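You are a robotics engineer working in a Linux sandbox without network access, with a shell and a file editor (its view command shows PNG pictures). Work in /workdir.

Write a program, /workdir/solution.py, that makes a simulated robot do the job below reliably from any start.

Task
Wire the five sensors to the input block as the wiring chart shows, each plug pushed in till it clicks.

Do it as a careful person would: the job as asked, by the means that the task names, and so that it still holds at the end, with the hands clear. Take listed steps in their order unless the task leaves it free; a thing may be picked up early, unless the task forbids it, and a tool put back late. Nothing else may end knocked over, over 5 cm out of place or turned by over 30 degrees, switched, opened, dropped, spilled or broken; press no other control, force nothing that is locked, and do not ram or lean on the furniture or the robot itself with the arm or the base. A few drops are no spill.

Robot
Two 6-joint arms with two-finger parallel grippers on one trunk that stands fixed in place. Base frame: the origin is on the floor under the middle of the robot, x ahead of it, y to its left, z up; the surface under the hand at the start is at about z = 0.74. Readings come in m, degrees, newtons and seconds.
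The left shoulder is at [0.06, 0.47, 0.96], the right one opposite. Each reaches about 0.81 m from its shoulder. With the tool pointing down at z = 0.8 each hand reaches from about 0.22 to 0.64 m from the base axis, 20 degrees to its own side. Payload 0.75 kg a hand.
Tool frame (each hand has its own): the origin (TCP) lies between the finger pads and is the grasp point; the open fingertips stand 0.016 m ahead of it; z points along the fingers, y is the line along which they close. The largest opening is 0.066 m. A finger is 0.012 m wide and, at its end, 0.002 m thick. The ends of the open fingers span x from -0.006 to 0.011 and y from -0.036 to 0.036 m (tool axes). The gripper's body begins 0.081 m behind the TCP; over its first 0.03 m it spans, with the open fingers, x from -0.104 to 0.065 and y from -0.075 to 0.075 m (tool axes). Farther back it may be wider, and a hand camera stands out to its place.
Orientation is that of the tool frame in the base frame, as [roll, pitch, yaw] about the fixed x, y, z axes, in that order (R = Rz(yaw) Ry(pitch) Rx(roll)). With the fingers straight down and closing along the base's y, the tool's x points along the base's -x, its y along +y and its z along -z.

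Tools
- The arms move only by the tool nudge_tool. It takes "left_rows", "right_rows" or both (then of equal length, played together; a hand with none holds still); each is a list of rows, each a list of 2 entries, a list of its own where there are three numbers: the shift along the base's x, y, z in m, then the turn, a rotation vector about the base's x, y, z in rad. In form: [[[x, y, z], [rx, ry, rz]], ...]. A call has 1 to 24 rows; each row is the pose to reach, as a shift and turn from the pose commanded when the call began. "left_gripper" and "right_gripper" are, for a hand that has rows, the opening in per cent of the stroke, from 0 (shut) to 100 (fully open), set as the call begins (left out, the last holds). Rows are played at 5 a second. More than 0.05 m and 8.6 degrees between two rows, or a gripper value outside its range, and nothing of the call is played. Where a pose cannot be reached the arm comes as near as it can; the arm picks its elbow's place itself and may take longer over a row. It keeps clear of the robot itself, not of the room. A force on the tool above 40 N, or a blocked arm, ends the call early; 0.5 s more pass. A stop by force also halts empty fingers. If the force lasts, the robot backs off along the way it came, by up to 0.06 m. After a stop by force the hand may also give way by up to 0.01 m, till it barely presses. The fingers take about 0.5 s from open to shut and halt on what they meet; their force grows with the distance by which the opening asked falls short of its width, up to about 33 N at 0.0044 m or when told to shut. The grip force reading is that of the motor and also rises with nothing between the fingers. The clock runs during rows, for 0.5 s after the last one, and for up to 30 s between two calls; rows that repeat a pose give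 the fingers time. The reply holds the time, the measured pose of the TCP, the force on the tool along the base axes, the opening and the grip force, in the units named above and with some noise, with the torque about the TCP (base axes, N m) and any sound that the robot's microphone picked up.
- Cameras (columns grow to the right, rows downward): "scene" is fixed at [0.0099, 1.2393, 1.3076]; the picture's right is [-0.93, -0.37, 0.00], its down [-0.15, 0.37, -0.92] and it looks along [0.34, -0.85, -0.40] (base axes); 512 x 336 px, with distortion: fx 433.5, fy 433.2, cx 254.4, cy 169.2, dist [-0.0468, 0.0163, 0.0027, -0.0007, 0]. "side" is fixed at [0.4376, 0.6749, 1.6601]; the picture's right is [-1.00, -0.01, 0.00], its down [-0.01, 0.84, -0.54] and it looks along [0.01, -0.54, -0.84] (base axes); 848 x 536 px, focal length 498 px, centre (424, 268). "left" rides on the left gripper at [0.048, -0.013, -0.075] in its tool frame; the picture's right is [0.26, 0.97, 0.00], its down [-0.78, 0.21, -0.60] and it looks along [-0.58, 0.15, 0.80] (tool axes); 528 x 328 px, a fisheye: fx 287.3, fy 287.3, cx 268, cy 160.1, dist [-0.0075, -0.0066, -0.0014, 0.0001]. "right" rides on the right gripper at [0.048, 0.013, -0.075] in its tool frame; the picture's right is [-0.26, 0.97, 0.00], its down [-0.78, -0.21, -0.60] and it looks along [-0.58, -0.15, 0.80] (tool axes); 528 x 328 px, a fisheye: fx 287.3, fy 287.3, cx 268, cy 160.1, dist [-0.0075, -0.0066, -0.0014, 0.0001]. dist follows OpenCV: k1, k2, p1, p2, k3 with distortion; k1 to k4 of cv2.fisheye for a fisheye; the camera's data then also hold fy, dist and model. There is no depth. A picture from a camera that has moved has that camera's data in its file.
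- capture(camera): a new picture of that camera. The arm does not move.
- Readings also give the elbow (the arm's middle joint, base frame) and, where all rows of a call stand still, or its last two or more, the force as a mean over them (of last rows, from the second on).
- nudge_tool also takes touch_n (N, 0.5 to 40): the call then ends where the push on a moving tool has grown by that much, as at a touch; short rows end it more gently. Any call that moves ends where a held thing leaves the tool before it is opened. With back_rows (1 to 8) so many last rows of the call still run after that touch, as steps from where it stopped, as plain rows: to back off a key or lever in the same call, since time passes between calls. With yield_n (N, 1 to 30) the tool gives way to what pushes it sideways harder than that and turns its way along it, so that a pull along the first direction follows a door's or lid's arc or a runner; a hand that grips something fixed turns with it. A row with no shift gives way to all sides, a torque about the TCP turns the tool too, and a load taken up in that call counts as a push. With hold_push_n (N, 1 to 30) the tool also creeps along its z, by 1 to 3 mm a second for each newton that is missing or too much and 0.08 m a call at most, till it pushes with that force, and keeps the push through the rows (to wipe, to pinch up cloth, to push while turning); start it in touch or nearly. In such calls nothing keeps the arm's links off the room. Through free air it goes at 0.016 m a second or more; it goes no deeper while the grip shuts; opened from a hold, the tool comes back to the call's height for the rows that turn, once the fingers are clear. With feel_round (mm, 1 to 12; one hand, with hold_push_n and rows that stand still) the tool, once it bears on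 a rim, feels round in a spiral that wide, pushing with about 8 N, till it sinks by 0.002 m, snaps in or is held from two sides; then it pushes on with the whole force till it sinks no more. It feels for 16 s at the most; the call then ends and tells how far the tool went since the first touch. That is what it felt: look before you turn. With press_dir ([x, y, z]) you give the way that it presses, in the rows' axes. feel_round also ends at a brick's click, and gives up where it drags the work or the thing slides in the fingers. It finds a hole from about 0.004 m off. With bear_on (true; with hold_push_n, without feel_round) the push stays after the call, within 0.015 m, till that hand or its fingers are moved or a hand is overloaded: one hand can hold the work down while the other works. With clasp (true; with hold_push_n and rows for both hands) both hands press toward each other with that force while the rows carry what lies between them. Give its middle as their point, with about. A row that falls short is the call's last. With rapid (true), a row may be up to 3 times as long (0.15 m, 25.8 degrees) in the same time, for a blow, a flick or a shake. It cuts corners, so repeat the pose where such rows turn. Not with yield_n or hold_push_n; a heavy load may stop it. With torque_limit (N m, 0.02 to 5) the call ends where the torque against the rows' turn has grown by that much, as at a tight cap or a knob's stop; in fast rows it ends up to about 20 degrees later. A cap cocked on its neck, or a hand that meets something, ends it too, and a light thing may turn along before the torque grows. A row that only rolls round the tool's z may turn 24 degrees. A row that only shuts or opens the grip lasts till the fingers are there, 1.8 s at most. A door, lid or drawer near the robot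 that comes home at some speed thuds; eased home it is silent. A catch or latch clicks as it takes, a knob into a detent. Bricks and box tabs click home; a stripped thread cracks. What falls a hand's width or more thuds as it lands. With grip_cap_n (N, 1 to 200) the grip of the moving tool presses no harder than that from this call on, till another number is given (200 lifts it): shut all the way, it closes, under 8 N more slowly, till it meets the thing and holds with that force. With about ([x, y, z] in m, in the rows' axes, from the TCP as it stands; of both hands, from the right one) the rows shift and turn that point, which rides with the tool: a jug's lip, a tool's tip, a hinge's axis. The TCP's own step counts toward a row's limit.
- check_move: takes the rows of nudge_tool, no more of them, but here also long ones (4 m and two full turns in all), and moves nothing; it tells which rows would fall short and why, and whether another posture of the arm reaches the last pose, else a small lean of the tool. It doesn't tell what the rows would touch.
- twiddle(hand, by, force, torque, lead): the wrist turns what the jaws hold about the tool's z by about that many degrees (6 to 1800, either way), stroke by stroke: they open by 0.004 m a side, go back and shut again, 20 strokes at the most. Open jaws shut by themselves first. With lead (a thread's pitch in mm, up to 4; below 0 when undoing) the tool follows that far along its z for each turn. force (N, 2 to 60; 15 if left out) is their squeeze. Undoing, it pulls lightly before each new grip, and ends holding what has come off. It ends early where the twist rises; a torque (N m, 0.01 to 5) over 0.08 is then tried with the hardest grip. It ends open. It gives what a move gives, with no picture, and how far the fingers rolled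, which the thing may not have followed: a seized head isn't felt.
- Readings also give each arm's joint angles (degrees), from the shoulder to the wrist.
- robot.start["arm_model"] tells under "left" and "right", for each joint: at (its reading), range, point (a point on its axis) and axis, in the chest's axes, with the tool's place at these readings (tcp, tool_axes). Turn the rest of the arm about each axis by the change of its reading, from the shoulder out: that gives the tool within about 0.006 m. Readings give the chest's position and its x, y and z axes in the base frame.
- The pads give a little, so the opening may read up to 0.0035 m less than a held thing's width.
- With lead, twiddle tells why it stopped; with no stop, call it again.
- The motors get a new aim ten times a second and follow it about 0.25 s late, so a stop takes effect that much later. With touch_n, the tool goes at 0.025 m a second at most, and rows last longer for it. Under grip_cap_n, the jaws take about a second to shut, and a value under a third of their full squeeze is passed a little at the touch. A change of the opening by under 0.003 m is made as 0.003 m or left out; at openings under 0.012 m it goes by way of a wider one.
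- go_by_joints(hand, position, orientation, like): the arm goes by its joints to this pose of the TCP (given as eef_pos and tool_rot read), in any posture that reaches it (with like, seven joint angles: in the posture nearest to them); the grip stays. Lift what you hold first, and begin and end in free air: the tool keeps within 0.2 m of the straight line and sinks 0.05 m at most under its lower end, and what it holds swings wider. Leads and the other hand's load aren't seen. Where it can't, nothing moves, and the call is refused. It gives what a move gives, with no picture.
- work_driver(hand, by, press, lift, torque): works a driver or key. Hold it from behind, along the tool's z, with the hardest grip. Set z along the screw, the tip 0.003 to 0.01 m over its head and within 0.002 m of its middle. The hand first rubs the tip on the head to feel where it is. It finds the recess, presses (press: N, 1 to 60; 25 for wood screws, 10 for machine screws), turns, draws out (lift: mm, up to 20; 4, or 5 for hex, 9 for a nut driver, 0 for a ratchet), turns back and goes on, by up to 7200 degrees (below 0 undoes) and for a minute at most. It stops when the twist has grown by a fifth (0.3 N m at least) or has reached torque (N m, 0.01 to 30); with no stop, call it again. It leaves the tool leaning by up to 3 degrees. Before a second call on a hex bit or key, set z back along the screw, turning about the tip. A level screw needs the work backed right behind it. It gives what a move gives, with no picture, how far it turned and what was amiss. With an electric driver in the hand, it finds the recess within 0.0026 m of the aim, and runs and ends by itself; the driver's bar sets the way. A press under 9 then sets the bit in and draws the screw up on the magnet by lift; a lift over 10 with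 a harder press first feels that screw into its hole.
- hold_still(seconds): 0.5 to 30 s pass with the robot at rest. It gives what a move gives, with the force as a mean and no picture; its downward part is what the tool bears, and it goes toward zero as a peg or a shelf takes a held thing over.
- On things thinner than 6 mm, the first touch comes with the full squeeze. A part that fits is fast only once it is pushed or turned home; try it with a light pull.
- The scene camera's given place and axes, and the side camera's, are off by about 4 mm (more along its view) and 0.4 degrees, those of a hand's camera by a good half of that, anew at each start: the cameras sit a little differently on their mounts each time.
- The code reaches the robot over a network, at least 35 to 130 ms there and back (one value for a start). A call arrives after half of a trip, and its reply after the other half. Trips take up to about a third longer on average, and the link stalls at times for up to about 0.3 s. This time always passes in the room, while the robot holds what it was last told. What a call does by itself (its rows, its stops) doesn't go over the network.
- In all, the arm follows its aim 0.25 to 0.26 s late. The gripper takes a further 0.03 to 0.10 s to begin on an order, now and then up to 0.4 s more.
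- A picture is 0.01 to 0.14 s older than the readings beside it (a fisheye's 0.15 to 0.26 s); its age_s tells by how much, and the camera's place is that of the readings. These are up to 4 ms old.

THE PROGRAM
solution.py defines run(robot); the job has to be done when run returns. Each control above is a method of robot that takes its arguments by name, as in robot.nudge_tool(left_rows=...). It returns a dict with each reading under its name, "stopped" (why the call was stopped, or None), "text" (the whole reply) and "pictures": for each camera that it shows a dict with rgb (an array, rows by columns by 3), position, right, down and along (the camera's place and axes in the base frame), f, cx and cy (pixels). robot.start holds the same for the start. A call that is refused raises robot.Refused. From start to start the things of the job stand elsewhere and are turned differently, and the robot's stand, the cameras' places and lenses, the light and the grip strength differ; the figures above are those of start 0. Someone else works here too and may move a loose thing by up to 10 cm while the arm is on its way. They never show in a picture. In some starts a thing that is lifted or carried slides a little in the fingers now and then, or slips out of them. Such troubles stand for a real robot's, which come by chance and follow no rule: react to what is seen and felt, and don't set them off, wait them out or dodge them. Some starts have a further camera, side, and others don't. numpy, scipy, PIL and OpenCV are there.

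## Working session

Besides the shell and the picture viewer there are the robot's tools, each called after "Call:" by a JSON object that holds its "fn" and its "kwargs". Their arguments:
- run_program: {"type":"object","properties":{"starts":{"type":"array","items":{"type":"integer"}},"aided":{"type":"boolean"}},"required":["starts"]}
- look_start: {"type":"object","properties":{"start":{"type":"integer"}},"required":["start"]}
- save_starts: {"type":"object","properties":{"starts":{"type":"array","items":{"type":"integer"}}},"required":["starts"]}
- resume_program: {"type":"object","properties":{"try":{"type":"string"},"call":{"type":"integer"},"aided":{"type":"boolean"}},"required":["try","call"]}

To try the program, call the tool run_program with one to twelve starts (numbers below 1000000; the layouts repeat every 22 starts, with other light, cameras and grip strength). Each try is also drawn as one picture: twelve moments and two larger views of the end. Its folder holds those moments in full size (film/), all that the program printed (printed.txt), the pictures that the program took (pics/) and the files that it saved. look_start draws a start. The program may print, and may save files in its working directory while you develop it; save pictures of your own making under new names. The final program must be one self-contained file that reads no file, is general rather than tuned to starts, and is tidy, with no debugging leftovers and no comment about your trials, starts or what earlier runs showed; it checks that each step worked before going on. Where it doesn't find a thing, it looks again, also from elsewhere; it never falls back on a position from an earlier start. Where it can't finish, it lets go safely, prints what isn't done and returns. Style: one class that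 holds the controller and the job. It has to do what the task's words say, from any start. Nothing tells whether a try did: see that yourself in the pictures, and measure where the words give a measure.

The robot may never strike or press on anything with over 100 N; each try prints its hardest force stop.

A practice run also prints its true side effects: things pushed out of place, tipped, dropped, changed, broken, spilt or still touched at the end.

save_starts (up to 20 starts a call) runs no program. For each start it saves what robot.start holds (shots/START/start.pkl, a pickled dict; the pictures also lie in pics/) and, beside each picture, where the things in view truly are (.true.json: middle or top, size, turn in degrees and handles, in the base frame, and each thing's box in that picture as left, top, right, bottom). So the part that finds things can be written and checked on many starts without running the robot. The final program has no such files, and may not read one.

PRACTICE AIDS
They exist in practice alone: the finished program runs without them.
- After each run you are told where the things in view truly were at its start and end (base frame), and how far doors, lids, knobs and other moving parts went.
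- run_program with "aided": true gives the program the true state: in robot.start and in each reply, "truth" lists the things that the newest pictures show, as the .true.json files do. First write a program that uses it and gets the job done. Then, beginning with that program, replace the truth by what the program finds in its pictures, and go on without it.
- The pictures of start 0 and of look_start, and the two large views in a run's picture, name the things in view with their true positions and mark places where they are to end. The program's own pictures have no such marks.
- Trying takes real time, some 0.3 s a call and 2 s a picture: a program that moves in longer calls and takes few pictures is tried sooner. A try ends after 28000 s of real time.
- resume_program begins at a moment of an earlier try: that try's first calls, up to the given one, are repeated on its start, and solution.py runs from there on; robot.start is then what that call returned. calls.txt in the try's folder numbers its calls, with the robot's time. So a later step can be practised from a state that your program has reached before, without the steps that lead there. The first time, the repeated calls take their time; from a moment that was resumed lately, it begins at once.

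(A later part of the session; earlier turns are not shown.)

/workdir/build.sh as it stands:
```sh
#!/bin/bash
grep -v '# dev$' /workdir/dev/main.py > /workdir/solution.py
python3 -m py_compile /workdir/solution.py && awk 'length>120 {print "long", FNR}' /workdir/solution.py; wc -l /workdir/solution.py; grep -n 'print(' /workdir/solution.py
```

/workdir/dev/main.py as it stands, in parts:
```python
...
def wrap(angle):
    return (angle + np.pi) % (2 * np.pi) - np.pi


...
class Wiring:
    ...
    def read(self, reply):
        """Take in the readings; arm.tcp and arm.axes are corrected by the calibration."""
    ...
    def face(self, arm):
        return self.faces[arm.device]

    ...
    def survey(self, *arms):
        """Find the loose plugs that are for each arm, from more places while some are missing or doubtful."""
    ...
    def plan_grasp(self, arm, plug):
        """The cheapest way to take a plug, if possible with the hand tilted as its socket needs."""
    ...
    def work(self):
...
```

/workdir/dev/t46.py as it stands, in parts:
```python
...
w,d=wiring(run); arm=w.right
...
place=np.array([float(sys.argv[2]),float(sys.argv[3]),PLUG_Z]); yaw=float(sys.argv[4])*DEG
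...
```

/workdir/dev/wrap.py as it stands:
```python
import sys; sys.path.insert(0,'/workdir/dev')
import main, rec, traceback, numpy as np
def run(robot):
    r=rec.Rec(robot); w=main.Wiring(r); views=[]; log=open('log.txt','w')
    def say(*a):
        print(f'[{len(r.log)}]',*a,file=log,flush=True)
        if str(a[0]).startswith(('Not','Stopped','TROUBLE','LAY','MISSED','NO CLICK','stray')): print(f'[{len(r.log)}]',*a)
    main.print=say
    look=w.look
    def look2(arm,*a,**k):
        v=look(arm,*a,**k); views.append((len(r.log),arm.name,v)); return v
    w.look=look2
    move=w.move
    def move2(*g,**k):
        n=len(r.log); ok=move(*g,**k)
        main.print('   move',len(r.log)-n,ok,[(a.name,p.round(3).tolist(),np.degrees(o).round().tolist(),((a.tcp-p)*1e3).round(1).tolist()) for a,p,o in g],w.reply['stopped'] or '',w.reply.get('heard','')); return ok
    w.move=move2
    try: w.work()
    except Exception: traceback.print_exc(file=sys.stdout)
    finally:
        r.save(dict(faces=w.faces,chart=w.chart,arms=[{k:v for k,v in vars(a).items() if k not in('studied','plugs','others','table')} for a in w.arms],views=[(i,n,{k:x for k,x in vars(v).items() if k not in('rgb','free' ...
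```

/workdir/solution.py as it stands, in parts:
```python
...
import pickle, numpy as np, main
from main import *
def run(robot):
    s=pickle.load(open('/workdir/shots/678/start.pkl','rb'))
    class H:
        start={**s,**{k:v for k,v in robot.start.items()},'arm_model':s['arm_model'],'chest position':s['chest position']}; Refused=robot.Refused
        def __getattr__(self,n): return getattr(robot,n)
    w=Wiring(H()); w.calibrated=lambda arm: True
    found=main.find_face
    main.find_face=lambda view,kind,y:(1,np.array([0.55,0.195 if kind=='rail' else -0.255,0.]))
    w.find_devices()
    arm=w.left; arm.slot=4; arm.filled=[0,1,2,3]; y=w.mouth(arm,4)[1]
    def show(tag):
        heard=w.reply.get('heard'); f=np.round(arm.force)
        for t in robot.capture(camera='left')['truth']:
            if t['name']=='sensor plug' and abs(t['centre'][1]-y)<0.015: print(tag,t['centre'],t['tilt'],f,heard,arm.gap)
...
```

Call:
{"fn": "resume_program", "kwargs": {"try": "057_start678", "call": 395, "aided": true}}

```text
start 678: the program ran to its end; ended at 614 s after 36 calls; force stops 0; side effects: sw lead2 a is still touched; picture: runs/060_start678/film.png
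truly, at the start (base frame, m): sensor lead middle [0.4, -0.187, 0.743]; sensor plug middle [0.369, 0.146, 0.747], turned 5.0 degrees; sensor plug middle [0.431, -0.52, 0.747], turned -174.0 degrees; sensor lead middle [0.342, -0.063, 0.743]; sensor plug middle [0.334, 0.271, 0.747], turned -178.0 degrees; sensor plug middle [0.352, -0.398, 0.747], turned -178.0 degrees; sensor lead middle [0.523, 0.029, 0.743]; sensor plug middle [0.532, 0.362, 0.747], turned 175.0 degrees; sensor plug middle [0.522, -0.303, 0.747], turned -178.0 degrees; sensor lead middle [0.46, -0.06, 0.743]; sensor plug middle [0.463, 0.275, 0.747], turned -1.0 degrees; sensor plug middle [0.457, -0.395, 0.747], turned -180.0 degrees; sensor lead middle [0.537, -0.064, 0.744]; sensor plug middle [0.551, 0.269, 0.746], turned 178.0 degrees; sensor plug middle [0.538, -0.399, 0.746], turned 0.0 degrees
truly, at the end (base frame, m): sensor lead middle [0.439, -0.108, 0.762]; sensor plug middle [0.55, 0.143, 0.79], turned 90.0 degrees; sensor plug middle [0.55, -0.36, 0.79], turned -10.0 degrees; sensor lead middle [0.448, -0.013, 0.767]; sensor plug middle [0.55, 0.247, 0.79], turned 85.0 degrees; sensor plug middle [0.55, -0.276, 0.79], turned -92.0 degrees; sensor lead middle [0.439, -0.004, 0.759]; sensor plug middle [0.497, 0.054, 0.783], turned -85.0 degrees; sensor plug middle [0.55, -0.234, 0.79], turned -91.0 degrees; sensor lead middle [0.397, 0.024, 0.756]; sensor plug middle [0.55, 0.195, 0.79], turned -50.0 degrees; sensor plug middle [0.55, -0.15, 0.79], turned 114.0 degrees; sensor lead middle [0.44, 0.042, 0.759]; sensor plug middle [0.55, 0.299, 0.79], turned 91.0 degrees; sensor plug middle [0.55, -0.192, 0.79], turned 93.0 degrees; wiring chart middle [0.827, -0.054, 0.873],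 turned -94.0 degrees
left [-0.0005  0.0002 -0.0015] 1 [0.55  0.195 0.   ]
left 2 [0.55  0.195 0.   ] [0. 0. 0. 0. 0. 0.]
right [-0.0033  0.001   0.0015] 1 [ 0.55  -0.255  0.   ]
right 4 [ 0.5645 -0.2528  0.0112] [ 0.   -0.01 -0.01 -0.52  0.25 -0.19]
right 6 [ 0.5604 -0.2607 -0.013 ] [ 0.   -0.01 -0.06 -0.55  0.95  0.91]
right 6 [ 0.5618 -0.2582 -0.0072] [ 0.    0.14 -0.25 -0.58  0.92  0.43]
right 6 [ 0.5635 -0.2571 -0.0041] [ 0.    0.21 -0.37 -0.57  0.9   0.31]
right 5 [ 0.5634 -0.2569 -0.0044] [-0.    0.25 -0.4  -0.55  0.93  0.29]
right 3 [ 0.5633 -0.2568 -0.003 ] [ 0.    0.27 -0.39 -0.53  0.91  0.24]
right 3 [ 0.5634 -0.2568 -0.0035] [ 0.    0.31 -0.44 -0.53  0.94  0.29]
above [0.548, 0.092, 0.79] 89 [-12.  10.  -0.] None 0.03
gripped [0.548, 0.093, 0.79] 89 [-9.  7.  2.] None 0.0073
4 [0.548, 0.092, 0.79] 89 [ 3. -1. -2.] None 0.0073
8 [0.548, 0.092, 0.79] 90 [16. -8. -0.] None 0.0073
12 [0.548, 0.092, 0.79] 90 [20. -8.  1.] None 0.0073
16 [0.54, 0.091, 0.788] 94 [18. -7. -0.] None 0.0073
```

```bash
cd /workdir && python3 - <<'EOF'
s=open('solution.py').read()
s=s.replace("from main import *\n","from main import *\nmain.print=lambda *a:None\n")
s=s.replace("        def __getattr__(self,n): return getattr(robot,n)","""        def __getattr__(self,n):
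            def call(**k):
                r=getattr(robot,n)(**k)
                if r.get('heard') or 'pop' in r['text']: print('HEARD',n,r.get('heard'))
                return r
            return call""")
s=s.replace("for t in robot.capture(camera='left')","for t in w.robot.capture(camera='left')")
s+="    w.robot.hold_still(seconds=1); show('end')\n"
open('solution.py','w').write(s)
EOF
```

```text
(no output)
```

Call:
{"fn": "resume_program", "kwargs": {"try": "057_start678", "call": 395, "aided": true}}

```text
start 678: the program ran to its end; ended at 616 s after 38 calls; force stops 0; side effects: sw lead2 a is still touched; picture: runs/061_start678/film.png
truly, at the start (base frame, m): sensor lead middle [0.4, -0.187, 0.743]; sensor plug middle [0.369, 0.146, 0.747], turned 5.0 degrees; sensor plug middle [0.431, -0.52, 0.747], turned -174.0 degrees; sensor lead middle [0.342, -0.063, 0.743]; sensor plug middle [0.334, 0.271, 0.747], turned -178.0 degrees; sensor plug middle [0.352, -0.398, 0.747], turned -178.0 degrees; sensor lead middle [0.523, 0.029, 0.743]; sensor plug middle [0.532, 0.362, 0.747], turned 175.0 degrees; sensor plug middle [0.522, -0.303, 0.747], turned -178.0 degrees; sensor lead middle [0.46, -0.06, 0.743]; sensor plug middle [0.463, 0.275, 0.747], turned -1.0 degrees; sensor plug middle [0.457, -0.395, 0.747], turned -180.0 degrees; sensor lead middle [0.537, -0.064, 0.744]; sensor plug middle [0.551, 0.269, 0.746], turned 178.0 degrees; sensor plug middle [0.538, -0.399, 0.746], turned 0.0 degrees
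truly, at the end (base frame, m): sensor lead middle [0.439, -0.108, 0.763]; sensor plug middle [0.55, 0.143, 0.79], turned 90.0 degrees; sensor plug middle [0.55, -0.36, 0.79], turned -10.0 degrees; sensor lead middle [0.448, -0.013, 0.768]; sensor plug middle [0.55, 0.247, 0.79], turned 85.0 degrees; sensor plug middle [0.55, -0.276, 0.79], turned -92.0 degrees; sensor lead middle [0.438, -0.006, 0.759]; sensor plug middle [0.496, 0.051, 0.782], turned -90.0 degrees; sensor plug middle [0.55, -0.234, 0.79], turned -91.0 degrees; sensor lead middle [0.397, 0.024, 0.756]; sensor plug middle [0.55, 0.195, 0.79], turned -50.0 degrees; sensor plug middle [0.55, -0.15, 0.79], turned 114.0 degrees; sensor lead middle [0.44, 0.042, 0.759]; sensor plug middle [0.55, 0.299, 0.79], turned 91.0 degrees; sensor plug middle [0.55, -0.192, 0.79], turned 93.0 degrees; wiring chart middle [0.827, -0.054, 0.873], turned -94.0 degrees
above [0.548, 0.092, 0.79] 89 [-11.   9.  -1.] None 0.03
gripped [0.548, 0.092, 0.79] 90 [-8.  6.  2.] None 0.0073
4 [0.548, 0.092, 0.79] 89 [ 4.  0. -1.] None 0.0073
8 [0.548, 0.091, 0.79] 91 [12. -4. -1.] None 0.0073
12 [0.548, 0.091, 0.789] 91 [15. -4. -0.] None 0.0073
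16 [0.547, 0.091, 0.789] 93 [ 24. -10.   1.] None 0.0073
HEARD nudge_tool pop
```

```bash
cd /workdir && ./build.sh >/dev/null && cmp solution.py dev/final_v2.py && cmp solution.py runs/057_start660/solution.py && echo same; grep -nE "open\(|pickle|truth|import " solution.py; python3 - <<'EOF'
import ast,re
src=open('/workdir/solution.py').read()
t=ast.parse(src)
names=[n.name for n in ast.walk(t) if isinstance(n,ast.FunctionDef)]+[x.id for n in t.body if isinstance(n,ast.Assign) for tt in n.targets for x in ast.walk(tt) if isinstance(x,ast.Name)]
print('unused:',[n for n in names if len(re.findall(r'\b'+n+r'\b',src))<2])
print('classes:',[n.name for n in ast.walk(t) if isinstance(n,ast.ClassDef)])
print([22*32+k for k in (4,5,6,7,8,9,10,11,12,21)])
EOF
```

```text
same
2:from contextlib import suppress
3:from itertools import product
4:from types import SimpleNamespace as Record
6:import cv2
7:import numpy as np
8:from scipy.ndimage import binary_fill_holes, distance_transform_edt, map_coordinates
9:from scipy.optimize import least_squares, linear_sum_assignment, minimize
10:from scipy.spatial.transform import Rotation
unused: ['__init__']
classes: ['Wiring']
[708, 709, 710, 711, 712, 713, 714, 715, 716, 725]
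```

Call:
{"fn": "run_program", "kwargs": {"starts": [708,709,710,711,712,713,714,715,716,725]}}

```text
start 708: the program ran to its end; ended at 562 s after 395 calls; force stops 0; side effects: none; picture: runs/062_start708/film.png
truly, at the start (base frame, m): sensor lead middle [0.298, 0.085, 0.743]; sensor plug middle [0.299, 0.42, 0.747], turned 0.0 degrees; sensor plug middle [0.297, -0.249, 0.747], turned -179.0 degrees; sensor lead middle [0.343, 0.125, 0.743]; sensor plug middle [0.334, 0.46, 0.747], turned -178.0 degrees; sensor plug middle [0.354, -0.21, 0.747], turned -178.0 degrees; sensor lead middle [0.461, -0.033, 0.743]; sensor plug middle [0.476, 0.302, 0.747], turned 180.0 degrees; sensor plug middle [0.444, -0.367, 0.747], turned 177.0 degrees; sensor lead middle [0.397, 0.101, 0.744]; sensor plug middle [0.407, 0.43, 0.746], turned 2.0 degrees; sensor plug middle [0.436, -0.226, 0.748], turned -161.0 degrees; sensor lead middle [0.417, 0.035, 0.743]; sensor plug middle [0.442, 0.368, 0.746], turned 176.0 degrees; sensor plug middle [0.396, -0.296, 0.746], turned -16.0 degrees; wiring chart middle [0.708, 0.177, 0.873], turned -81.0 degrees
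truly, at the end (base frame, m): sensor lead middle [0.389, 0.001, 0.762]; sensor plug middle [0.5, 0.243, 0.79], turned -85.0 degrees; sensor plug middle [0.5, -0.26, 0.79], turned 97.0 degrees; sensor lead middle [0.395, 0.085, 0.759]; sensor plug middle [0.5, 0.347, 0.79], turned -89.0 degrees; sensor plug middle [0.5, -0.176, 0.79], turned -90.0 degrees; sensor lead middle [0.362, 0.095, 0.76]; sensor plug middle [0.5, 0.295, 0.79], turned 89.0 degrees; sensor plug middle [0.5, -0.05, 0.79], turned 144.0 degrees; sensor lead middle [0.375, 0.09, 0.759]; sensor plug middle [0.499, 0.191, 0.789], turned -90.0 degrees; sensor plug middle [0.5, -0.134, 0.79], turned -91.0 degrees; sensor lead middle [0.398, 0.135, 0.758]; sensor plug middle [0.5, 0.398, 0.79], turned 89.0 degrees; sensor plug middle [0.5, -0.092, 0.79], turned 92.0 degrees; wiring chart middle [0.708, 0.177, 0.873], turned -81.0 degrees

start 709: the program ran to its end; ended at 574 s after 401 calls; force stops 0; side effects: none; picture: runs/062_start709/film.png
truly, at the start (base frame, m): sensor lead middle [0.314, -0.091, 0.744]; sensor plug middle [0.319, 0.239, 0.747], turned -178.0 degrees; sensor plug middle [0.352, -0.421, 0.746], turned 6.0 degrees; sensor lead middle [0.268, 0.062, 0.743]; sensor plug middle [0.254, 0.394, 0.747], turned -176.0 degrees; sensor plug middle [0.316, -0.264, 0.747], turned -165.0 degrees; sensor lead middle [0.306, -0.013, 0.743]; sensor plug middle [0.325, 0.319, 0.746], turned -1.0 degrees; sensor plug middle [0.286, -0.344, 0.746], turned -170.0 degrees; sensor lead middle [0.388, 0.07, 0.743]; sensor plug middle [0.358, 0.397, 0.747], turned -174.0 degrees; sensor plug middle [0.437, -0.254, 0.747], turned -8.0 degrees; sensor lead middle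 [0.42, 0.024, 0.744]; sensor plug middle [0.441, 0.357, 0.746], turned 176.0 degrees; sensor plug middle [0.401, -0.31, 0.746], turned -3.0 degrees; wiring chart middle [0.671, -0.004, 0.873], turned -78.0 degrees
truly, at the end (base frame, m): sensor lead middle [0.298, -0.022, 0.759]; sensor plug middle [0.449, 0.141, 0.789], turned 84.0 degrees; sensor plug middle [0.45, -0.184, 0.79], turned 91.0 degrees; sensor lead middle [0.346, 0.034, 0.762]; sensor plug middle [0.45, 0.297, 0.79], turned -86.0 degrees; sensor plug middle [0.449, -0.225, 0.79], turned -94.0 degrees; sensor lead middle [0.338, -0.057, 0.76]; sensor plug middle [0.449, 0.193, 0.789], turned -84.0 degrees; sensor plug middle [0.45, -0.31, 0.79], turned -90.0 degrees; sensor lead middle [0.364, 0.05, 0.755]; sensor plug middle [0.45, 0.245, 0.79], turned 72.0 degrees; sensor plug middle [0.449, -0.1, 0.791], turned 85.0 degrees; sensor lead middle [0.343, 0.101, 0.757]; sensor plug middle [0.45, 0.349, 0.79], turned -88.0 degrees; sensor plug middle [0.45, -0.142, 0.79], turned -92.0 degrees

start 710: the program ran to its end; ended at 561 s after 395 calls; force stops 0; side effects: none; picture: runs/062_start710/film.png
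truly, at the start (base frame, m): sensor lead middle [0.31, 0.066, 0.743]; sensor plug middle [0.309, 0.401, 0.747], turned 0.0 degrees; sensor plug middle [0.311, -0.269, 0.747], turned -179.0 degrees; sensor lead middle [0.368, 0.121, 0.743]; sensor plug middle [0.371, 0.455, 0.747], turned -180.0 degrees; sensor plug middle [0.365, -0.214, 0.747], turned 180.0 degrees; sensor lead middle [0.415, 0.014, 0.743]; sensor plug middle [0.403, 0.349, 0.747], turned -174.0 degrees; sensor plug middle [0.426, -0.321, 0.747], turned -178.0 degrees; sensor lead middle [0.464, 0.156, 0.743]; sensor plug middle [0.46, 0.491, 0.746], turned 0.0 degrees; sensor plug middle [0.47, -0.178, 0.746], turned -173.0 degrees; sensor lead middle [0.467, 0.004, 0.744]; sensor plug middle [0.449, 0.337, 0.746], turned 0.0 degrees; sensor plug middle [0.498, -0.329, 0.746], turned -177.0 degrees
truly, at the end (base frame, m): sensor lead middle [0.383, -0.005, 0.764]; sensor plug middle [0.499, 0.243, 0.789], turned -21.0 degrees; sensor plug middle [0.5, -0.26, 0.79], turned -100.0 degrees; sensor lead middle [0.36, 0.013, 0.758]; sensor plug middle [0.499, 0.191, 0.789], turned -60.0 degrees; sensor plug middle [0.5, -0.134, 0.79], turned 100.0 degrees; sensor lead middle [0.399, 0.089, 0.756]; sensor plug middle [0.5, 0.347, 0.79], turned 88.0 degrees; sensor plug middle [0.499, -0.176, 0.789], turned 99.0 degrees; sensor lead middle [0.391, 0.142, 0.756]; sensor plug middle [0.499, 0.399, 0.79], turned 0.0 degrees; sensor plug middle [0.5, -0.092, 0.789], turned -161.0 degrees; sensor lead middle [0.357, 0.109, 0.757]; sensor plug middle [0.499, 0.295, 0.79], turned -87.0 degrees; sensor plug middle [0.499, -0.05, 0.789], turned -93.0 degrees; wiring chart middle [0.665, 0.094, 0.873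], turned -92.0 degrees

start 711: the program ran to its end; ended at 594 s after 410 calls; force stops 0; side effects: none; picture: runs/062_start711/film.png
truly, at the start (base frame, m): sensor lead middle [0.305, 0.037, 0.743]; sensor plug middle [0.313, 0.371, 0.747], turned -1.0 degrees; sensor plug middle [0.298, -0.298, 0.747], turned 180.0 degrees; sensor lead middle [0.345, 0.169, 0.743]; sensor plug middle [0.351, 0.503, 0.747], turned 180.0 degrees; sensor plug middle [0.342, -0.166, 0.747], turned 179.0 degrees; sensor lead middle [0.487, 0.015, 0.743]; sensor plug middle [0.476, 0.346, 0.747], turned 2.0 degrees; sensor plug middle [0.478, -0.318, 0.747], turned -180.0 degrees; sensor lead middle [0.467, 0.163, 0.743]; sensor plug middle [0.465, 0.498, 0.747], turned -1.0 degrees; sensor plug middle [0.472, -0.171, 0.747], turned -178.0 degrees; sensor lead middle [0.45, 0.096, 0.743]; sensor plug middle [0.441, 0.431, 0.747], turned -177.0 degrees; sensor plug middle [0.46, -0.239, 0.747], turned -178.0 degrees
truly, at the end (base frame, m): sensor lead middle [0.389, 0.042, 0.761]; sensor plug middle [0.5, 0.293, 0.79], turned -86.0 degrees; sensor plug middle [0.5, -0.21, 0.79], turned -85.0 degrees; sensor lead middle [0.396, 0.136, 0.757]; sensor plug middle [0.5, 0.397, 0.79], turned -62.0 degrees; sensor plug middle [0.5, -0.126, 0.791], turned 0.0 degrees; sensor lead middle [0.399, 0.214, 0.762]; sensor plug middle [0.499, 0.449, 0.79], turned 92.0 degrees; sensor plug middle [0.499, -0.041, 0.79], turned -106.0 degrees; sensor lead middle [0.425, 0.175, 0.759]; sensor plug middle [0.5, 0.345, 0.79], turned 89.0 degrees; sensor plug middle [0.5, 0.0, 0.79], turned -93.0 degrees; sensor lead middle [0.408, 0.107, 0.76]; sensor plug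 middle [0.5, 0.241, 0.79], turned 87.0 degrees; sensor plug middle [0.5, -0.084, 0.79], turned 91.0 degrees

start 712: the program ran to its end; ended at 573 s after 392 calls; force stops 1, the hardest at 40 N; side effects: none; picture: runs/062_start712/film.png
truly, at the start (base frame, m): sensor lead middle [0.379, -0.041, 0.744]; sensor plug middle [0.367, 0.292, 0.746], turned 1.0 degrees; sensor plug middle [0.391, -0.374, 0.746], turned 176.0 degrees; sensor lead middle [0.383, 0.029, 0.745]; sensor plug middle [0.373, 0.363, 0.746], turned 1.0 degrees; sensor plug middle [0.433, -0.3, 0.746], turned -161.0 degrees; sensor lead middle [0.445, 0.021, 0.743]; sensor plug middle [0.417, 0.354, 0.746], turned 4.0 degrees; sensor plug middle [0.457, -0.31, 0.746], turned 172.0 degrees; sensor lead middle [0.457, 0.103, 0.744]; sensor plug middle [0.436, 0.436, 0.746], turned -177.0 degrees; sensor plug middle [0.493, -0.226, 0.746], turned 12.0 degrees; sensor lead middle [0.522, 0.036, 0.743]; sensor plug middle [0.518, 0.371, 0.747], turned -178.0 degrees; sensor plug middle [0.529, -0.299, 0.747], turned -179.0 degrees
truly, at the end (base frame, m): sensor lead middle [0.438, -0.015, 0.761]; sensor plug middle [0.55, 0.243, 0.79], turned -88.0 degrees; sensor plug middle [0.55, -0.26, 0.79], turned -91.0 degrees; sensor lead middle [0.444, 0.082, 0.769]; sensor plug middle [0.55, 0.346, 0.789], turned -92.0 degrees; sensor plug middle [0.55, -0.176, 0.79], turned -90.0 degrees; sensor lead middle [0.427, 0.041, 0.758]; sensor plug middle [0.55, 0.191, 0.79], turned -90.0 degrees; sensor plug middle [0.55, -0.134, 0.79], turned -90.0 degrees; sensor lead middle [0.436, 0.152, 0.757]; sensor plug middle [0.549, 0.399, 0.789], turned 85.0 degrees;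 sensor plug middle [0.55, -0.092, 0.79], turned 91.0 degrees; sensor lead middle [0.488, 0.096, 0.759]; sensor plug middle [0.549, 0.295, 0.789], turned 84.0 degrees; sensor plug middle [0.55, -0.05, 0.79], turned 90.0 degrees

start 713: the program ran to its end; ended at 588 s after 398 calls; force stops 0; side effects: none; picture: runs/062_start713/film.png
truly, at the start (base frame, m): sensor lead middle [0.244, -0.057, 0.743]; sensor plug middle [0.267, 0.272, 0.747], turned -180.0 degrees; sensor plug middle [0.242, -0.388, 0.747], turned -177.0 degrees; sensor lead middle [0.286, -0.122, 0.744]; sensor plug middle [0.219, 0.203, 0.747], turned 22.0 degrees; sensor plug middle [0.323, -0.454, 0.746], turned -172.0 degrees; sensor lead middle [0.362, -0.116, 0.743]; sensor plug middle [0.355, 0.218, 0.747], turned -176.0 degrees; sensor plug middle [0.368, -0.451, 0.747], turned -179.0 degrees; sensor lead middle [0.329, -0.017, 0.743]; sensor plug middle [0.336, 0.317, 0.747], turned -2.0 degrees; sensor plug middle [0.35, -0.349, 0.747], turned -166.0 degrees; sensor lead middle [0.439, -0.196, 0.743]; sensor plug middle [0.393, 0.136, 0.747], turned -172.0 degrees; sensor plug middle [0.488, -0.527, 0.747], turned -171.0 degrees; wiring chart middle [0.686, -0.148, 0.873], turned -74.0 degrees
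truly, at the end (base frame, m): sensor lead middle [0.335, -0.108, 0.766]; sensor plug middle [0.45, 0.143, 0.79], turned -34.0 degrees; sensor plug middle [0.45, -0.36, 0.789], turned -94.0 degrees; sensor lead middle [0.298, -0.086, 0.758]; sensor plug middle [0.45, 0.091, 0.79], turned -89.0 degrees; sensor plug middle [0.45, -0.234, 0.79], turned -92.0 degrees; sensor lead middle [0.34, 0.052, 0.758]; sensor plug middle [0.45, 0.299, 0.789], turned -86.0 degrees; sensor plug middle [0.45, -0.192, 0.79], turned -92.0 degrees; sensor lead middle [0.347, -0.012, 0.758]; sensor plug middle [0.45, 0.247, 0.79], turned 12.0 degrees; sensor plug middle [0.45, -0.276, 0.79], turned 132.0 degrees; sensor lead middle [0.31, 0.016, 0.759]; sensor plug middle [0.45, 0.195, 0.79], turned 89.0 degrees; sensor plug middle [0.449, -0.15, 0.79], turned -112.0 degrees

start 714: the program ran to its end; ended at 601 s after 415 calls; force stops 0; side effects: none; picture: runs/062_start714/film.png
truly, at the start (base frame, m): sensor lead middle [0.354, -0.117, 0.746]; sensor plug middle [0.317, 0.21, 0.746], turned 6.0 degrees; sensor plug middle [0.387, -0.439, 0.746], turned 166.0 degrees; sensor lead middle [0.354, 0.084, 0.744]; sensor plug middle [0.369, 0.418, 0.746], turned 178.0 degrees; sensor plug middle [0.347, -0.25, 0.746], turned 5.0 degrees; sensor lead middle [0.38, -0.042, 0.743]; sensor plug middle [0.392, 0.292, 0.747], turned 180.0 degrees; sensor plug middle [0.358, -0.375, 0.747], turned 178.0 degrees; sensor lead middle [0.426, 0.069, 0.743]; sensor plug middle [0.45, 0.403, 0.747], turned -4.0 degrees; sensor plug middle [0.401, -0.265, 0.747], turned 177.0 degrees; sensor lead middle [0.461, -0.104, 0.743]; sensor plug middle [0.446, 0.23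, 0.747], turned -177.0 degrees; sensor plug middle [0.477, -0.438, 0.747], turned -177.0 degrees
truly, at the end (base frame, m): sensor lead middle [0.355, -0.044, 0.757]; sensor plug middle [0.5, 0.141, 0.789], turned -86.0 degrees; sensor plug middle [0.5, -0.184, 0.79], turned -91.0 degrees; sensor lead middle [0.387, -0.058, 0.763]; sensor plug middle [0.499, 0.193, 0.789], turned 83.0 degrees; sensor plug middle [0.499, -0.31, 0.789], turned 98.0 degrees; sensor lead middle [0.36, 0.063, 0.755]; sensor plug middle [0.499, 0.245, 0.79], turned -100.0 degrees; sensor plug middle [0.5, -0.1, 0.79], turned 87.0 degrees; sensor lead middle [0.412, 0.037, 0.754]; sensor plug middle [0.5, 0.297, 0.79], turned 88.0 degrees; sensor plug middle [0.5, -0.226, 0.79], turned -96.0 degrees; sensor lead middle [0.395, 0.098, 0.763]; sensor plug middle [0.499, 0.349, 0.791], turned 98.0 degrees; sensor plug middle [0.5, -0.142, 0.79], turned -100.0 degrees

start 715: the program ran to its end; ended at 622 s after 423 calls; force stops 0; side effects: none; picture: runs/062_start715/film.png
truly, at the start (base frame, m): sensor lead middle [0.367, -0.043, 0.743]; sensor plug middle [0.352, 0.281, 0.747], turned -9.0 degrees; sensor plug middle [0.388, -0.367, 0.747], turned -26.0 degrees; sensor lead middle [0.362, -0.074, 0.744]; sensor plug middle [0.383, 0.26, 0.746], turned -5.0 degrees; sensor plug middle [0.343, -0.408, 0.746], turned 176.0 degrees; sensor lead middle [0.409, 0.046, 0.744]; sensor plug middle [0.421, 0.378, 0.746], turned -177.0 degrees; sensor plug middle [0.423, -0.285, 0.746], turned 3.0 degrees; sensor lead middle [0.417, 0.044, 0.743]; sensor plug middle [0.377, 0.371, 0.747], turned -171.0 degrees; sensor plug middle [0.462, -0.284, 0.747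], turned -175.0 degrees; sensor lead middle [0.513, 0.042, 0.743]; sensor plug middle [0.527, 0.376, 0.747], turned 179.0 degrees; sensor plug middle [0.499, -0.293, 0.747], turned 178.0 degrees
truly, at the end (base frame, m): sensor lead middle [0.434, -0.053, 0.763]; sensor plug middle [0.55, 0.193, 0.79], turned -66.0 degrees; sensor plug middle [0.549, -0.31, 0.789], turned -116.0 degrees; sensor lead middle [0.414, -0.02, 0.758]; sensor plug middle [0.55, 0.141, 0.79], turned -88.0 degrees; sensor plug middle [0.55, -0.184, 0.79], turned -91.0 degrees; sensor lead middle [0.447, 0.037, 0.759]; sensor plug middle [0.549, 0.297, 0.789], turned 83.0 degrees; sensor plug middle [0.549, -0.226, 0.789], turned 97.0 degrees; sensor lead middle [0.443, 0.097, 0.757]; sensor plug middle [0.55, 0.349, 0.789], turned 78.0 degrees; sensor plug middle [0.55, -0.142, 0.79], turned 121.0 degrees; sensor lead middle [0.402, 0.068, 0.757]; sensor plug middle [0.549, 0.245, 0.789], turned 86.0 degrees; sensor plug middle [0.549, -0.1, 0.79], turned 94.0 degrees
The right hand lays its plug down to take it anew.

start 716: the program ran to its end; ended at 617 s after 431 calls; force stops 2, the hardest at 40 N; side effects: none; picture: runs/062_start716/film.png
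truly, at the start (base frame, m): sensor lead middle [0.316, 0.105, 0.743]; sensor plug middle [0.317, 0.44, 0.747], turned 0.0 degrees; sensor plug middle [0.315, -0.23, 0.747], turned 180.0 degrees; sensor lead middle [0.37, 0.165, 0.745]; sensor plug middle [0.372, 0.499, 0.747], turned 180.0 degrees; sensor plug middle [0.348, -0.167, 0.746], turned -13.0 degrees; sensor lead middle [0.335, 0.017, 0.745]; sensor plug middle [0.385, 0.346, 0.746], turned 167.0 degrees; sensor plug middle [0.328, -0.316, 0.746], turned -1.0 degrees; sensor lead middle [0.389, 0.055, 0.743]; sensor plug middle [0.419, 0.388, 0.747], turned -5.0 degrees; sensor plug middle [0.358, -0.279, 0.747], turned 176.0 degrees; sensor lead middle [0.443, 0.045, 0.743]; sensor plug middle [0.457, 0.38, 0.747], turned 179.0 degrees; sensor plug middle [0.431, -0.289, 0.747], turned 178.0 degrees
truly, at the end (base frame, m): sensor lead middle [0.384, 0.048, 0.761]; sensor plug middle [0.499, 0.293, 0.789], turned -9.0 degrees; sensor plug middle [0.5, -0.21, 0.79], turned 118.0 degrees; sensor lead middle [0.401, 0.144, 0.761]; sensor plug middle [0.499, 0.397, 0.789], turned 92.0 degrees; sensor plug middle [0.499, -0.126, 0.789], turned 88.0 degrees; sensor lead middle [0.367, 0.05, 0.761]; sensor plug middle [0.499, 0.241, 0.789], turned 93.0 degrees; sensor plug middle [0.5, -0.084, 0.789], turned 88.0 degrees; sensor lead middle [0.385, 0.193, 0.761]; sensor plug middle [0.5, 0.449, 0.79], turned -73.0 degrees; sensor plug middle [0.5, -0.042, 0.79], turned 101.0 degrees; sensor lead middle [0.375, 0.13, 0.762]; sensor plug middle [0.499, 0.345, 0.79], turned 87.0 degrees; sensor plug middle [0.5, 0.0, 0.79], turned -92.0 degrees

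start 725: the program ran to its end; ended at 1705 s after 1145 calls; force stops 1, the hardest at 40 N; side effects: none; picture: runs/062_start725/film.png
truly, at the start (base frame, m): sensor lead middle [0.419, 0.118, 0.743]; sensor plug middle [0.401, 0.453, 0.747], turned 3.0 degrees; sensor plug middle [0.436, -0.216, 0.747], turned -176.0 degrees; sensor lead middle [0.536, 0.233, 0.743]; sensor plug middle [0.488, 0.561, 0.746], turned -179.0 degrees; sensor plug middle [0.601, -0.094, 0.746], turned 8.0 degrees; sensor lead middle [0.486, 0.155, 0.743]; sensor plug middle [0.48, 0.49, 0.747], turned 0.0 degrees; sensor plug middle [0.49, -0.179, 0.747], turned -179.0 degrees; sensor lead middle [0.526, 0.193, 0.744]; sensor plug middle [0.521, 0.527, 0.746], turned -176.0 degrees; sensor plug middle [0.522, -0.141, 0.746], turned -1.0 degrees; sensor lead middle [0.562, 0.098, 0.744]; sensor plug middle [0.582, 0.432, 0.746], turned 180.0 degrees; sensor plug middle [0.543, -0.236, 0.746], turned -3.0 degrees
truly, at the end (base frame, m): sensor lead middle [0.495, 0.189, 0.762]; sensor plug middle [0.599, 0.447, 0.79], turned -60.0 degrees; sensor plug middle [0.6, -0.076, 0.79], turned -91.0 degrees; sensor lead middle [0.466, 0.389, 0.744]; sensor plug middle [0.372, 0.707, 0.746], turned 23.0 degrees; sensor plug middle [0.563, 0.072, 0.746], turned -156.0 degrees; sensor lead middle [0.472, 0.166, 0.755]; sensor plug middle [0.6, 0.291, 0.79], turned 90.0 degrees; sensor plug middle [0.6, -0.034, 0.79], turned -92.0 degrees; sensor lead middle [0.496, 0.249, 0.755]; sensor plug middle [0.599, 0.499, 0.789], turned 86.0 degrees; sensor plug middle [0.599, 0.008, 0.789], turned -96.0 degrees; sensor lead middle [0.455, 0.19, 0.757]; sensor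 plug middle [0.6, 0.395, 0.79], turned 90.0 degrees; sensor plug middle [0.599, 0.05, 0.789], turned -94.0 degrees
The right hand lays its plug down to take it anew.
The left hand lays its plug down to take it anew.
Not wired: DISC.
```

```bash
cd /workdir && cmp solution.py dev/final_v2.py && ls runs/062_start725/pics | grep png | head -90 | tr '\n' ' '; cat mont.py 2>/dev/null | head -20
```

```text
000_left.png 000_right.png 000_scene.png 000_side.png 002_left.png 003_right.png 005_left.png 006_right.png 009_left.png 010_right.png 012_left.png 015_left.png 017_left.png 020_left.png 022_left.png 024_left.png 027_right.png 029_right.png 031_right.png 034_right.png 037_right.png 039_right.png 041_right.png 045_left.png 047_left.png 050_left.png 054_left.png 057_right.png 059_left.png 061_right.png 064_left.png 073_left.png 078_right.png 080_right.png 083_right.png 085_right.png 087_right.png 089_right.png 093_right.png 096_right.png 098_right.png 1001_right.png 1003_right.png 1010_left.png 1012_right.png 1014_left.png 1016_right.png 1018_left.png 101_right.png 1020_right.png 1022_left.png 1024_left.png 1031_left.png 1039_left.png 103_right.png 1041_right.png 1043_left.png 1045_right.png 1047_left.png 1049_right.png 1051_left.png 1053_left.png 105_right.png 1060_left.png 1067_left.png 1069_right.png 1071_left.png 1073_right.png 1075_left.png 1077_right.png 1079_left.png 1081_left.png 1088_left.png 1096_left.png 1098_right.png 109_right.png 1100_left.png 1102_right.png 1104_left.png 1106_right.png 1108_left.png 1110_left.png 1117_left.png 111_right.png 1124_left.png 1126_right.png 1128_left.png 1130_right.png 1132_left.png 1134_right.png import sys, cv2, numpy as np
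def mont(files, cols, out, scale=1.0, labels=None):
    ims=[]
    for i,f in enumerate(files):
        im=cv2.imread(f) if isinstance(f,str) else f
        if im is None: im=np.zeros((10,10,3),np.uint8)
        if scale!=1: im=cv2.resize(im,None,fx=scale,fy=scale,interpolation=cv2.INTER_AREA if scale<1 else cv2.INTER_CUBIC)
        im=im.copy()
        if labels: cv2.putText(im,str(labels[i]),(4,18),0,0.6,(0,255,255),2)
        ims.append(im)
    h=max(i.shape[0] for i in ims); w=max(i.shape[1] for i in ims)
    rows=(len(ims)+cols-1)//cols
    M=np.zeros((rows*h,cols*w,3),np.uint8)
    for k,im in enumerate(ims):
        M[k//cols*h:k//cols*h+im.shape[0],k%cols*w:k%cols*w+im.shape[1]]=im
    cv2.imwrite(out,M)
```

View /workdir/runs/062_start725/film.png

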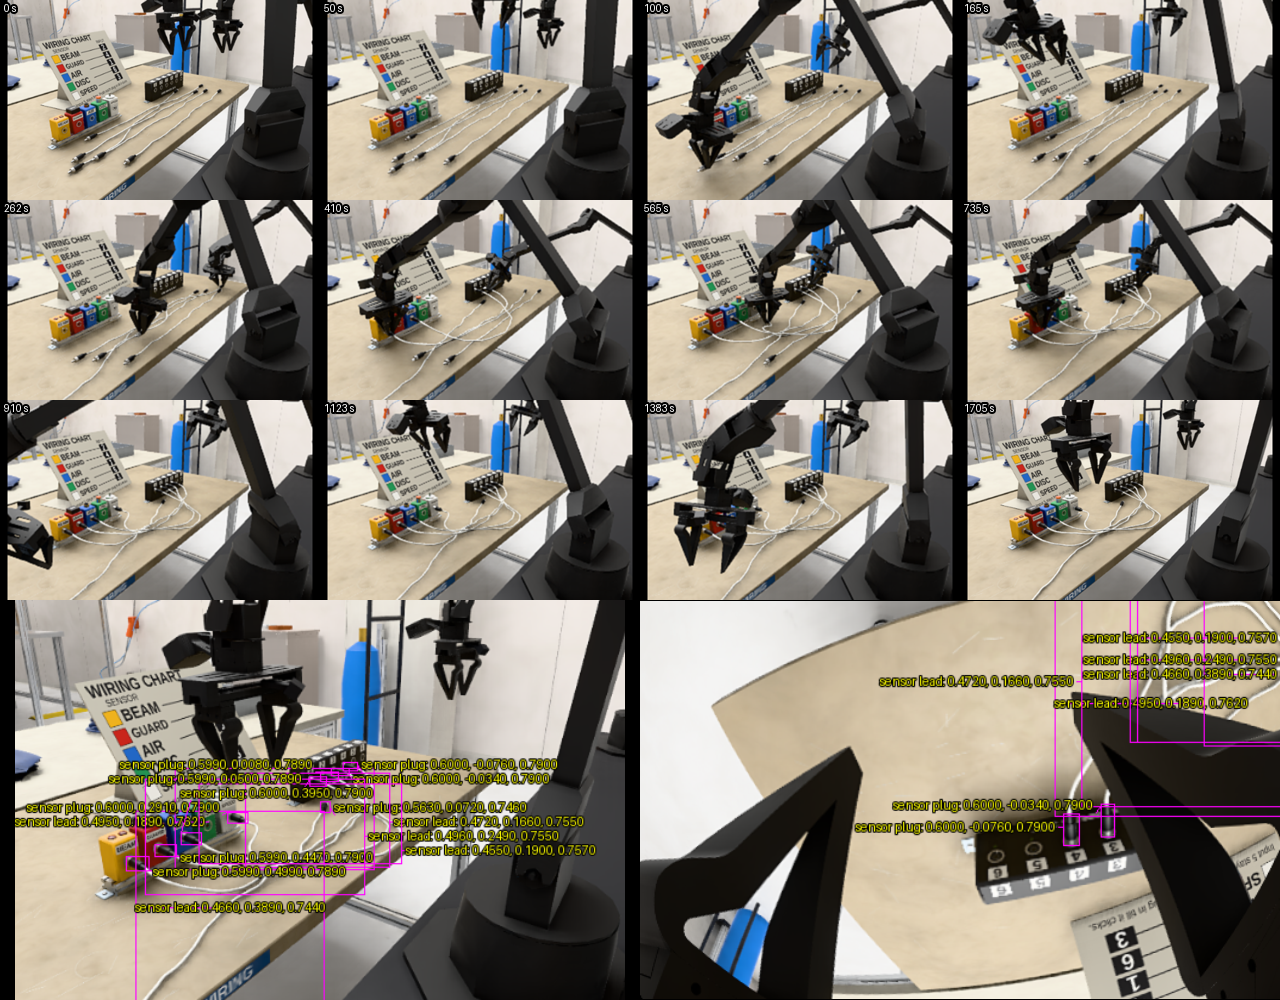

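```bash
cd /workdir && cat dev/t46.py; cat dev/t16.py | head -30; python3 - <<'EOF'
s=open('/workdir/dev/wrap.py').read()
s=s.replace("    try: w.work()\n","""    class Cut(BaseException): pass
    def cut(): w.survey(*w.arms); raise Cut()
    w.take_first_end=cut
    try: w.work()
    except Cut:
        for a in w.arms:
            for p in a.plugs:
                if w.face(a)[0]-p.place[0]<0.06:
                    g=w.plan_grasp(a,p); print(a.name,w.face(a).round(4),p.place.round(4),round(p.yaw/main.DEG),round(p.score,2),round(g.hindrance,2),round(g.price,2),g.price<99 and np.degrees(g.angles).round())
""")
open('/workdir/dev/wrap_cut.py','w').write(s)
EOF
cp dev/wrap_cut.py solution.py
```

```text
import sys; sys.path.insert(0,'dev')
from t16 import *
run=sys.argv[1]
w,d=wiring(run); arm=w.right
print(w.faces, w.chart, np.degrees(arm.offset).round(1))
model=arm.model; span=np.linalg.norm(model.points[[1,4]]-model.points[2],axis=1).sum()
place=np.array([float(sys.argv[2]),float(sys.argv[3]),PLUG_Z]); yaw=float(sys.argv[4])*DEG
for tilt in (-28,-10,0,10,17,24,30,36):
    line=''
    for roll in (-42,-36,-30,-24,-18,-12,-6,0,6,12,18,24,30,36,42):
        width=0.019
        angles=(yaw,tilt*DEG,roll*DEG); axes=attitude(*angles)
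        point=place-0.004*heading(yaw)
        depth = (PLUG_Z - TABLE + ((hand_points(width)[:12] - TIP) @ axes.T)[:, 2].min()) / -axes[2, 2]
        tcp, up = point - axes @ (TIP - [0, 0, depth]), axes[:, 2] / axes[2, 2]
        line+=f" {roll:3d}:{depth*1e3:4.1f}{'c' if w.clear(tcp,angles,width) else ('m' if w.clear(tcp,angles,width,0) else '-')}{'r' if w.reachable(arm,tcp,angles) else '-'}{'R' if w.reachable(arm,tcp+0.07*up,angles) else '-'}"
    print(f'{tilt:3d}',line)
import sys,pickle; sys.path.insert(0,'dev'); sys.path.insert(0,'.')
import main; from main import *; import rec
def wiring(run):
    d=rec.load(run); r=Record(start=d['start']); w=Wiring(r); w.faces=d['extra']['faces']; w.chart=d['extra']['chart']
    for arm,a in zip(w.arms,d['extra']['arms']):
        for k in ('offset','mount','twist','free','camera'): setattr(arm,k,a.get(k))
    w.read(d['start']); return w,d
if __name__=='__main__':
  w,d=wiring(sys.argv[1]); arm=w.right; arm.slot=int(sys.argv[2]); print(w.faces,w.chart,np.degrees(arm.offset).round(1))
  model=arm.model; span=np.linalg.norm(model.points[[1,4]]-model.points[2],axis=1).sum(); print(span, model.points.round(3), model.tcp, np.degrees(model.low), np.degrees(model.high))
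  for tilt in range(10,65,5):
    line=''
    for roll in range(10,70,5):
        held=Record(place=TIP-[0,0,0.006]+0.004*attitude(0,tilt*DEG,0)[0],tilt=tilt*DEG)
        _,tcp,an=w.carry_goal(arm,held,w.mouth(arm,arm.slot)-[SEATED,0,0],w.face(arm)[2],roll*DEG)
        t=tcp+[0.008,0,0]; wrist=t+attitude(*an)@model.axes.T@(model.points[4]-model.tcp)
        way=w.path(Record(model=model,q=model.q,offset=0,tcp=model.tcp,axes=model.axes),t,an,5)
        line+=f" {'c' if w.clear(tcp,an,0.024,0.002) else '-'}{(span-np.linalg.norm(wrist-model.points[1]))*1e3:4.0f}/{way[-1][4]/DEG if way else 0:3.0f}"
    print(tilt,line)
```

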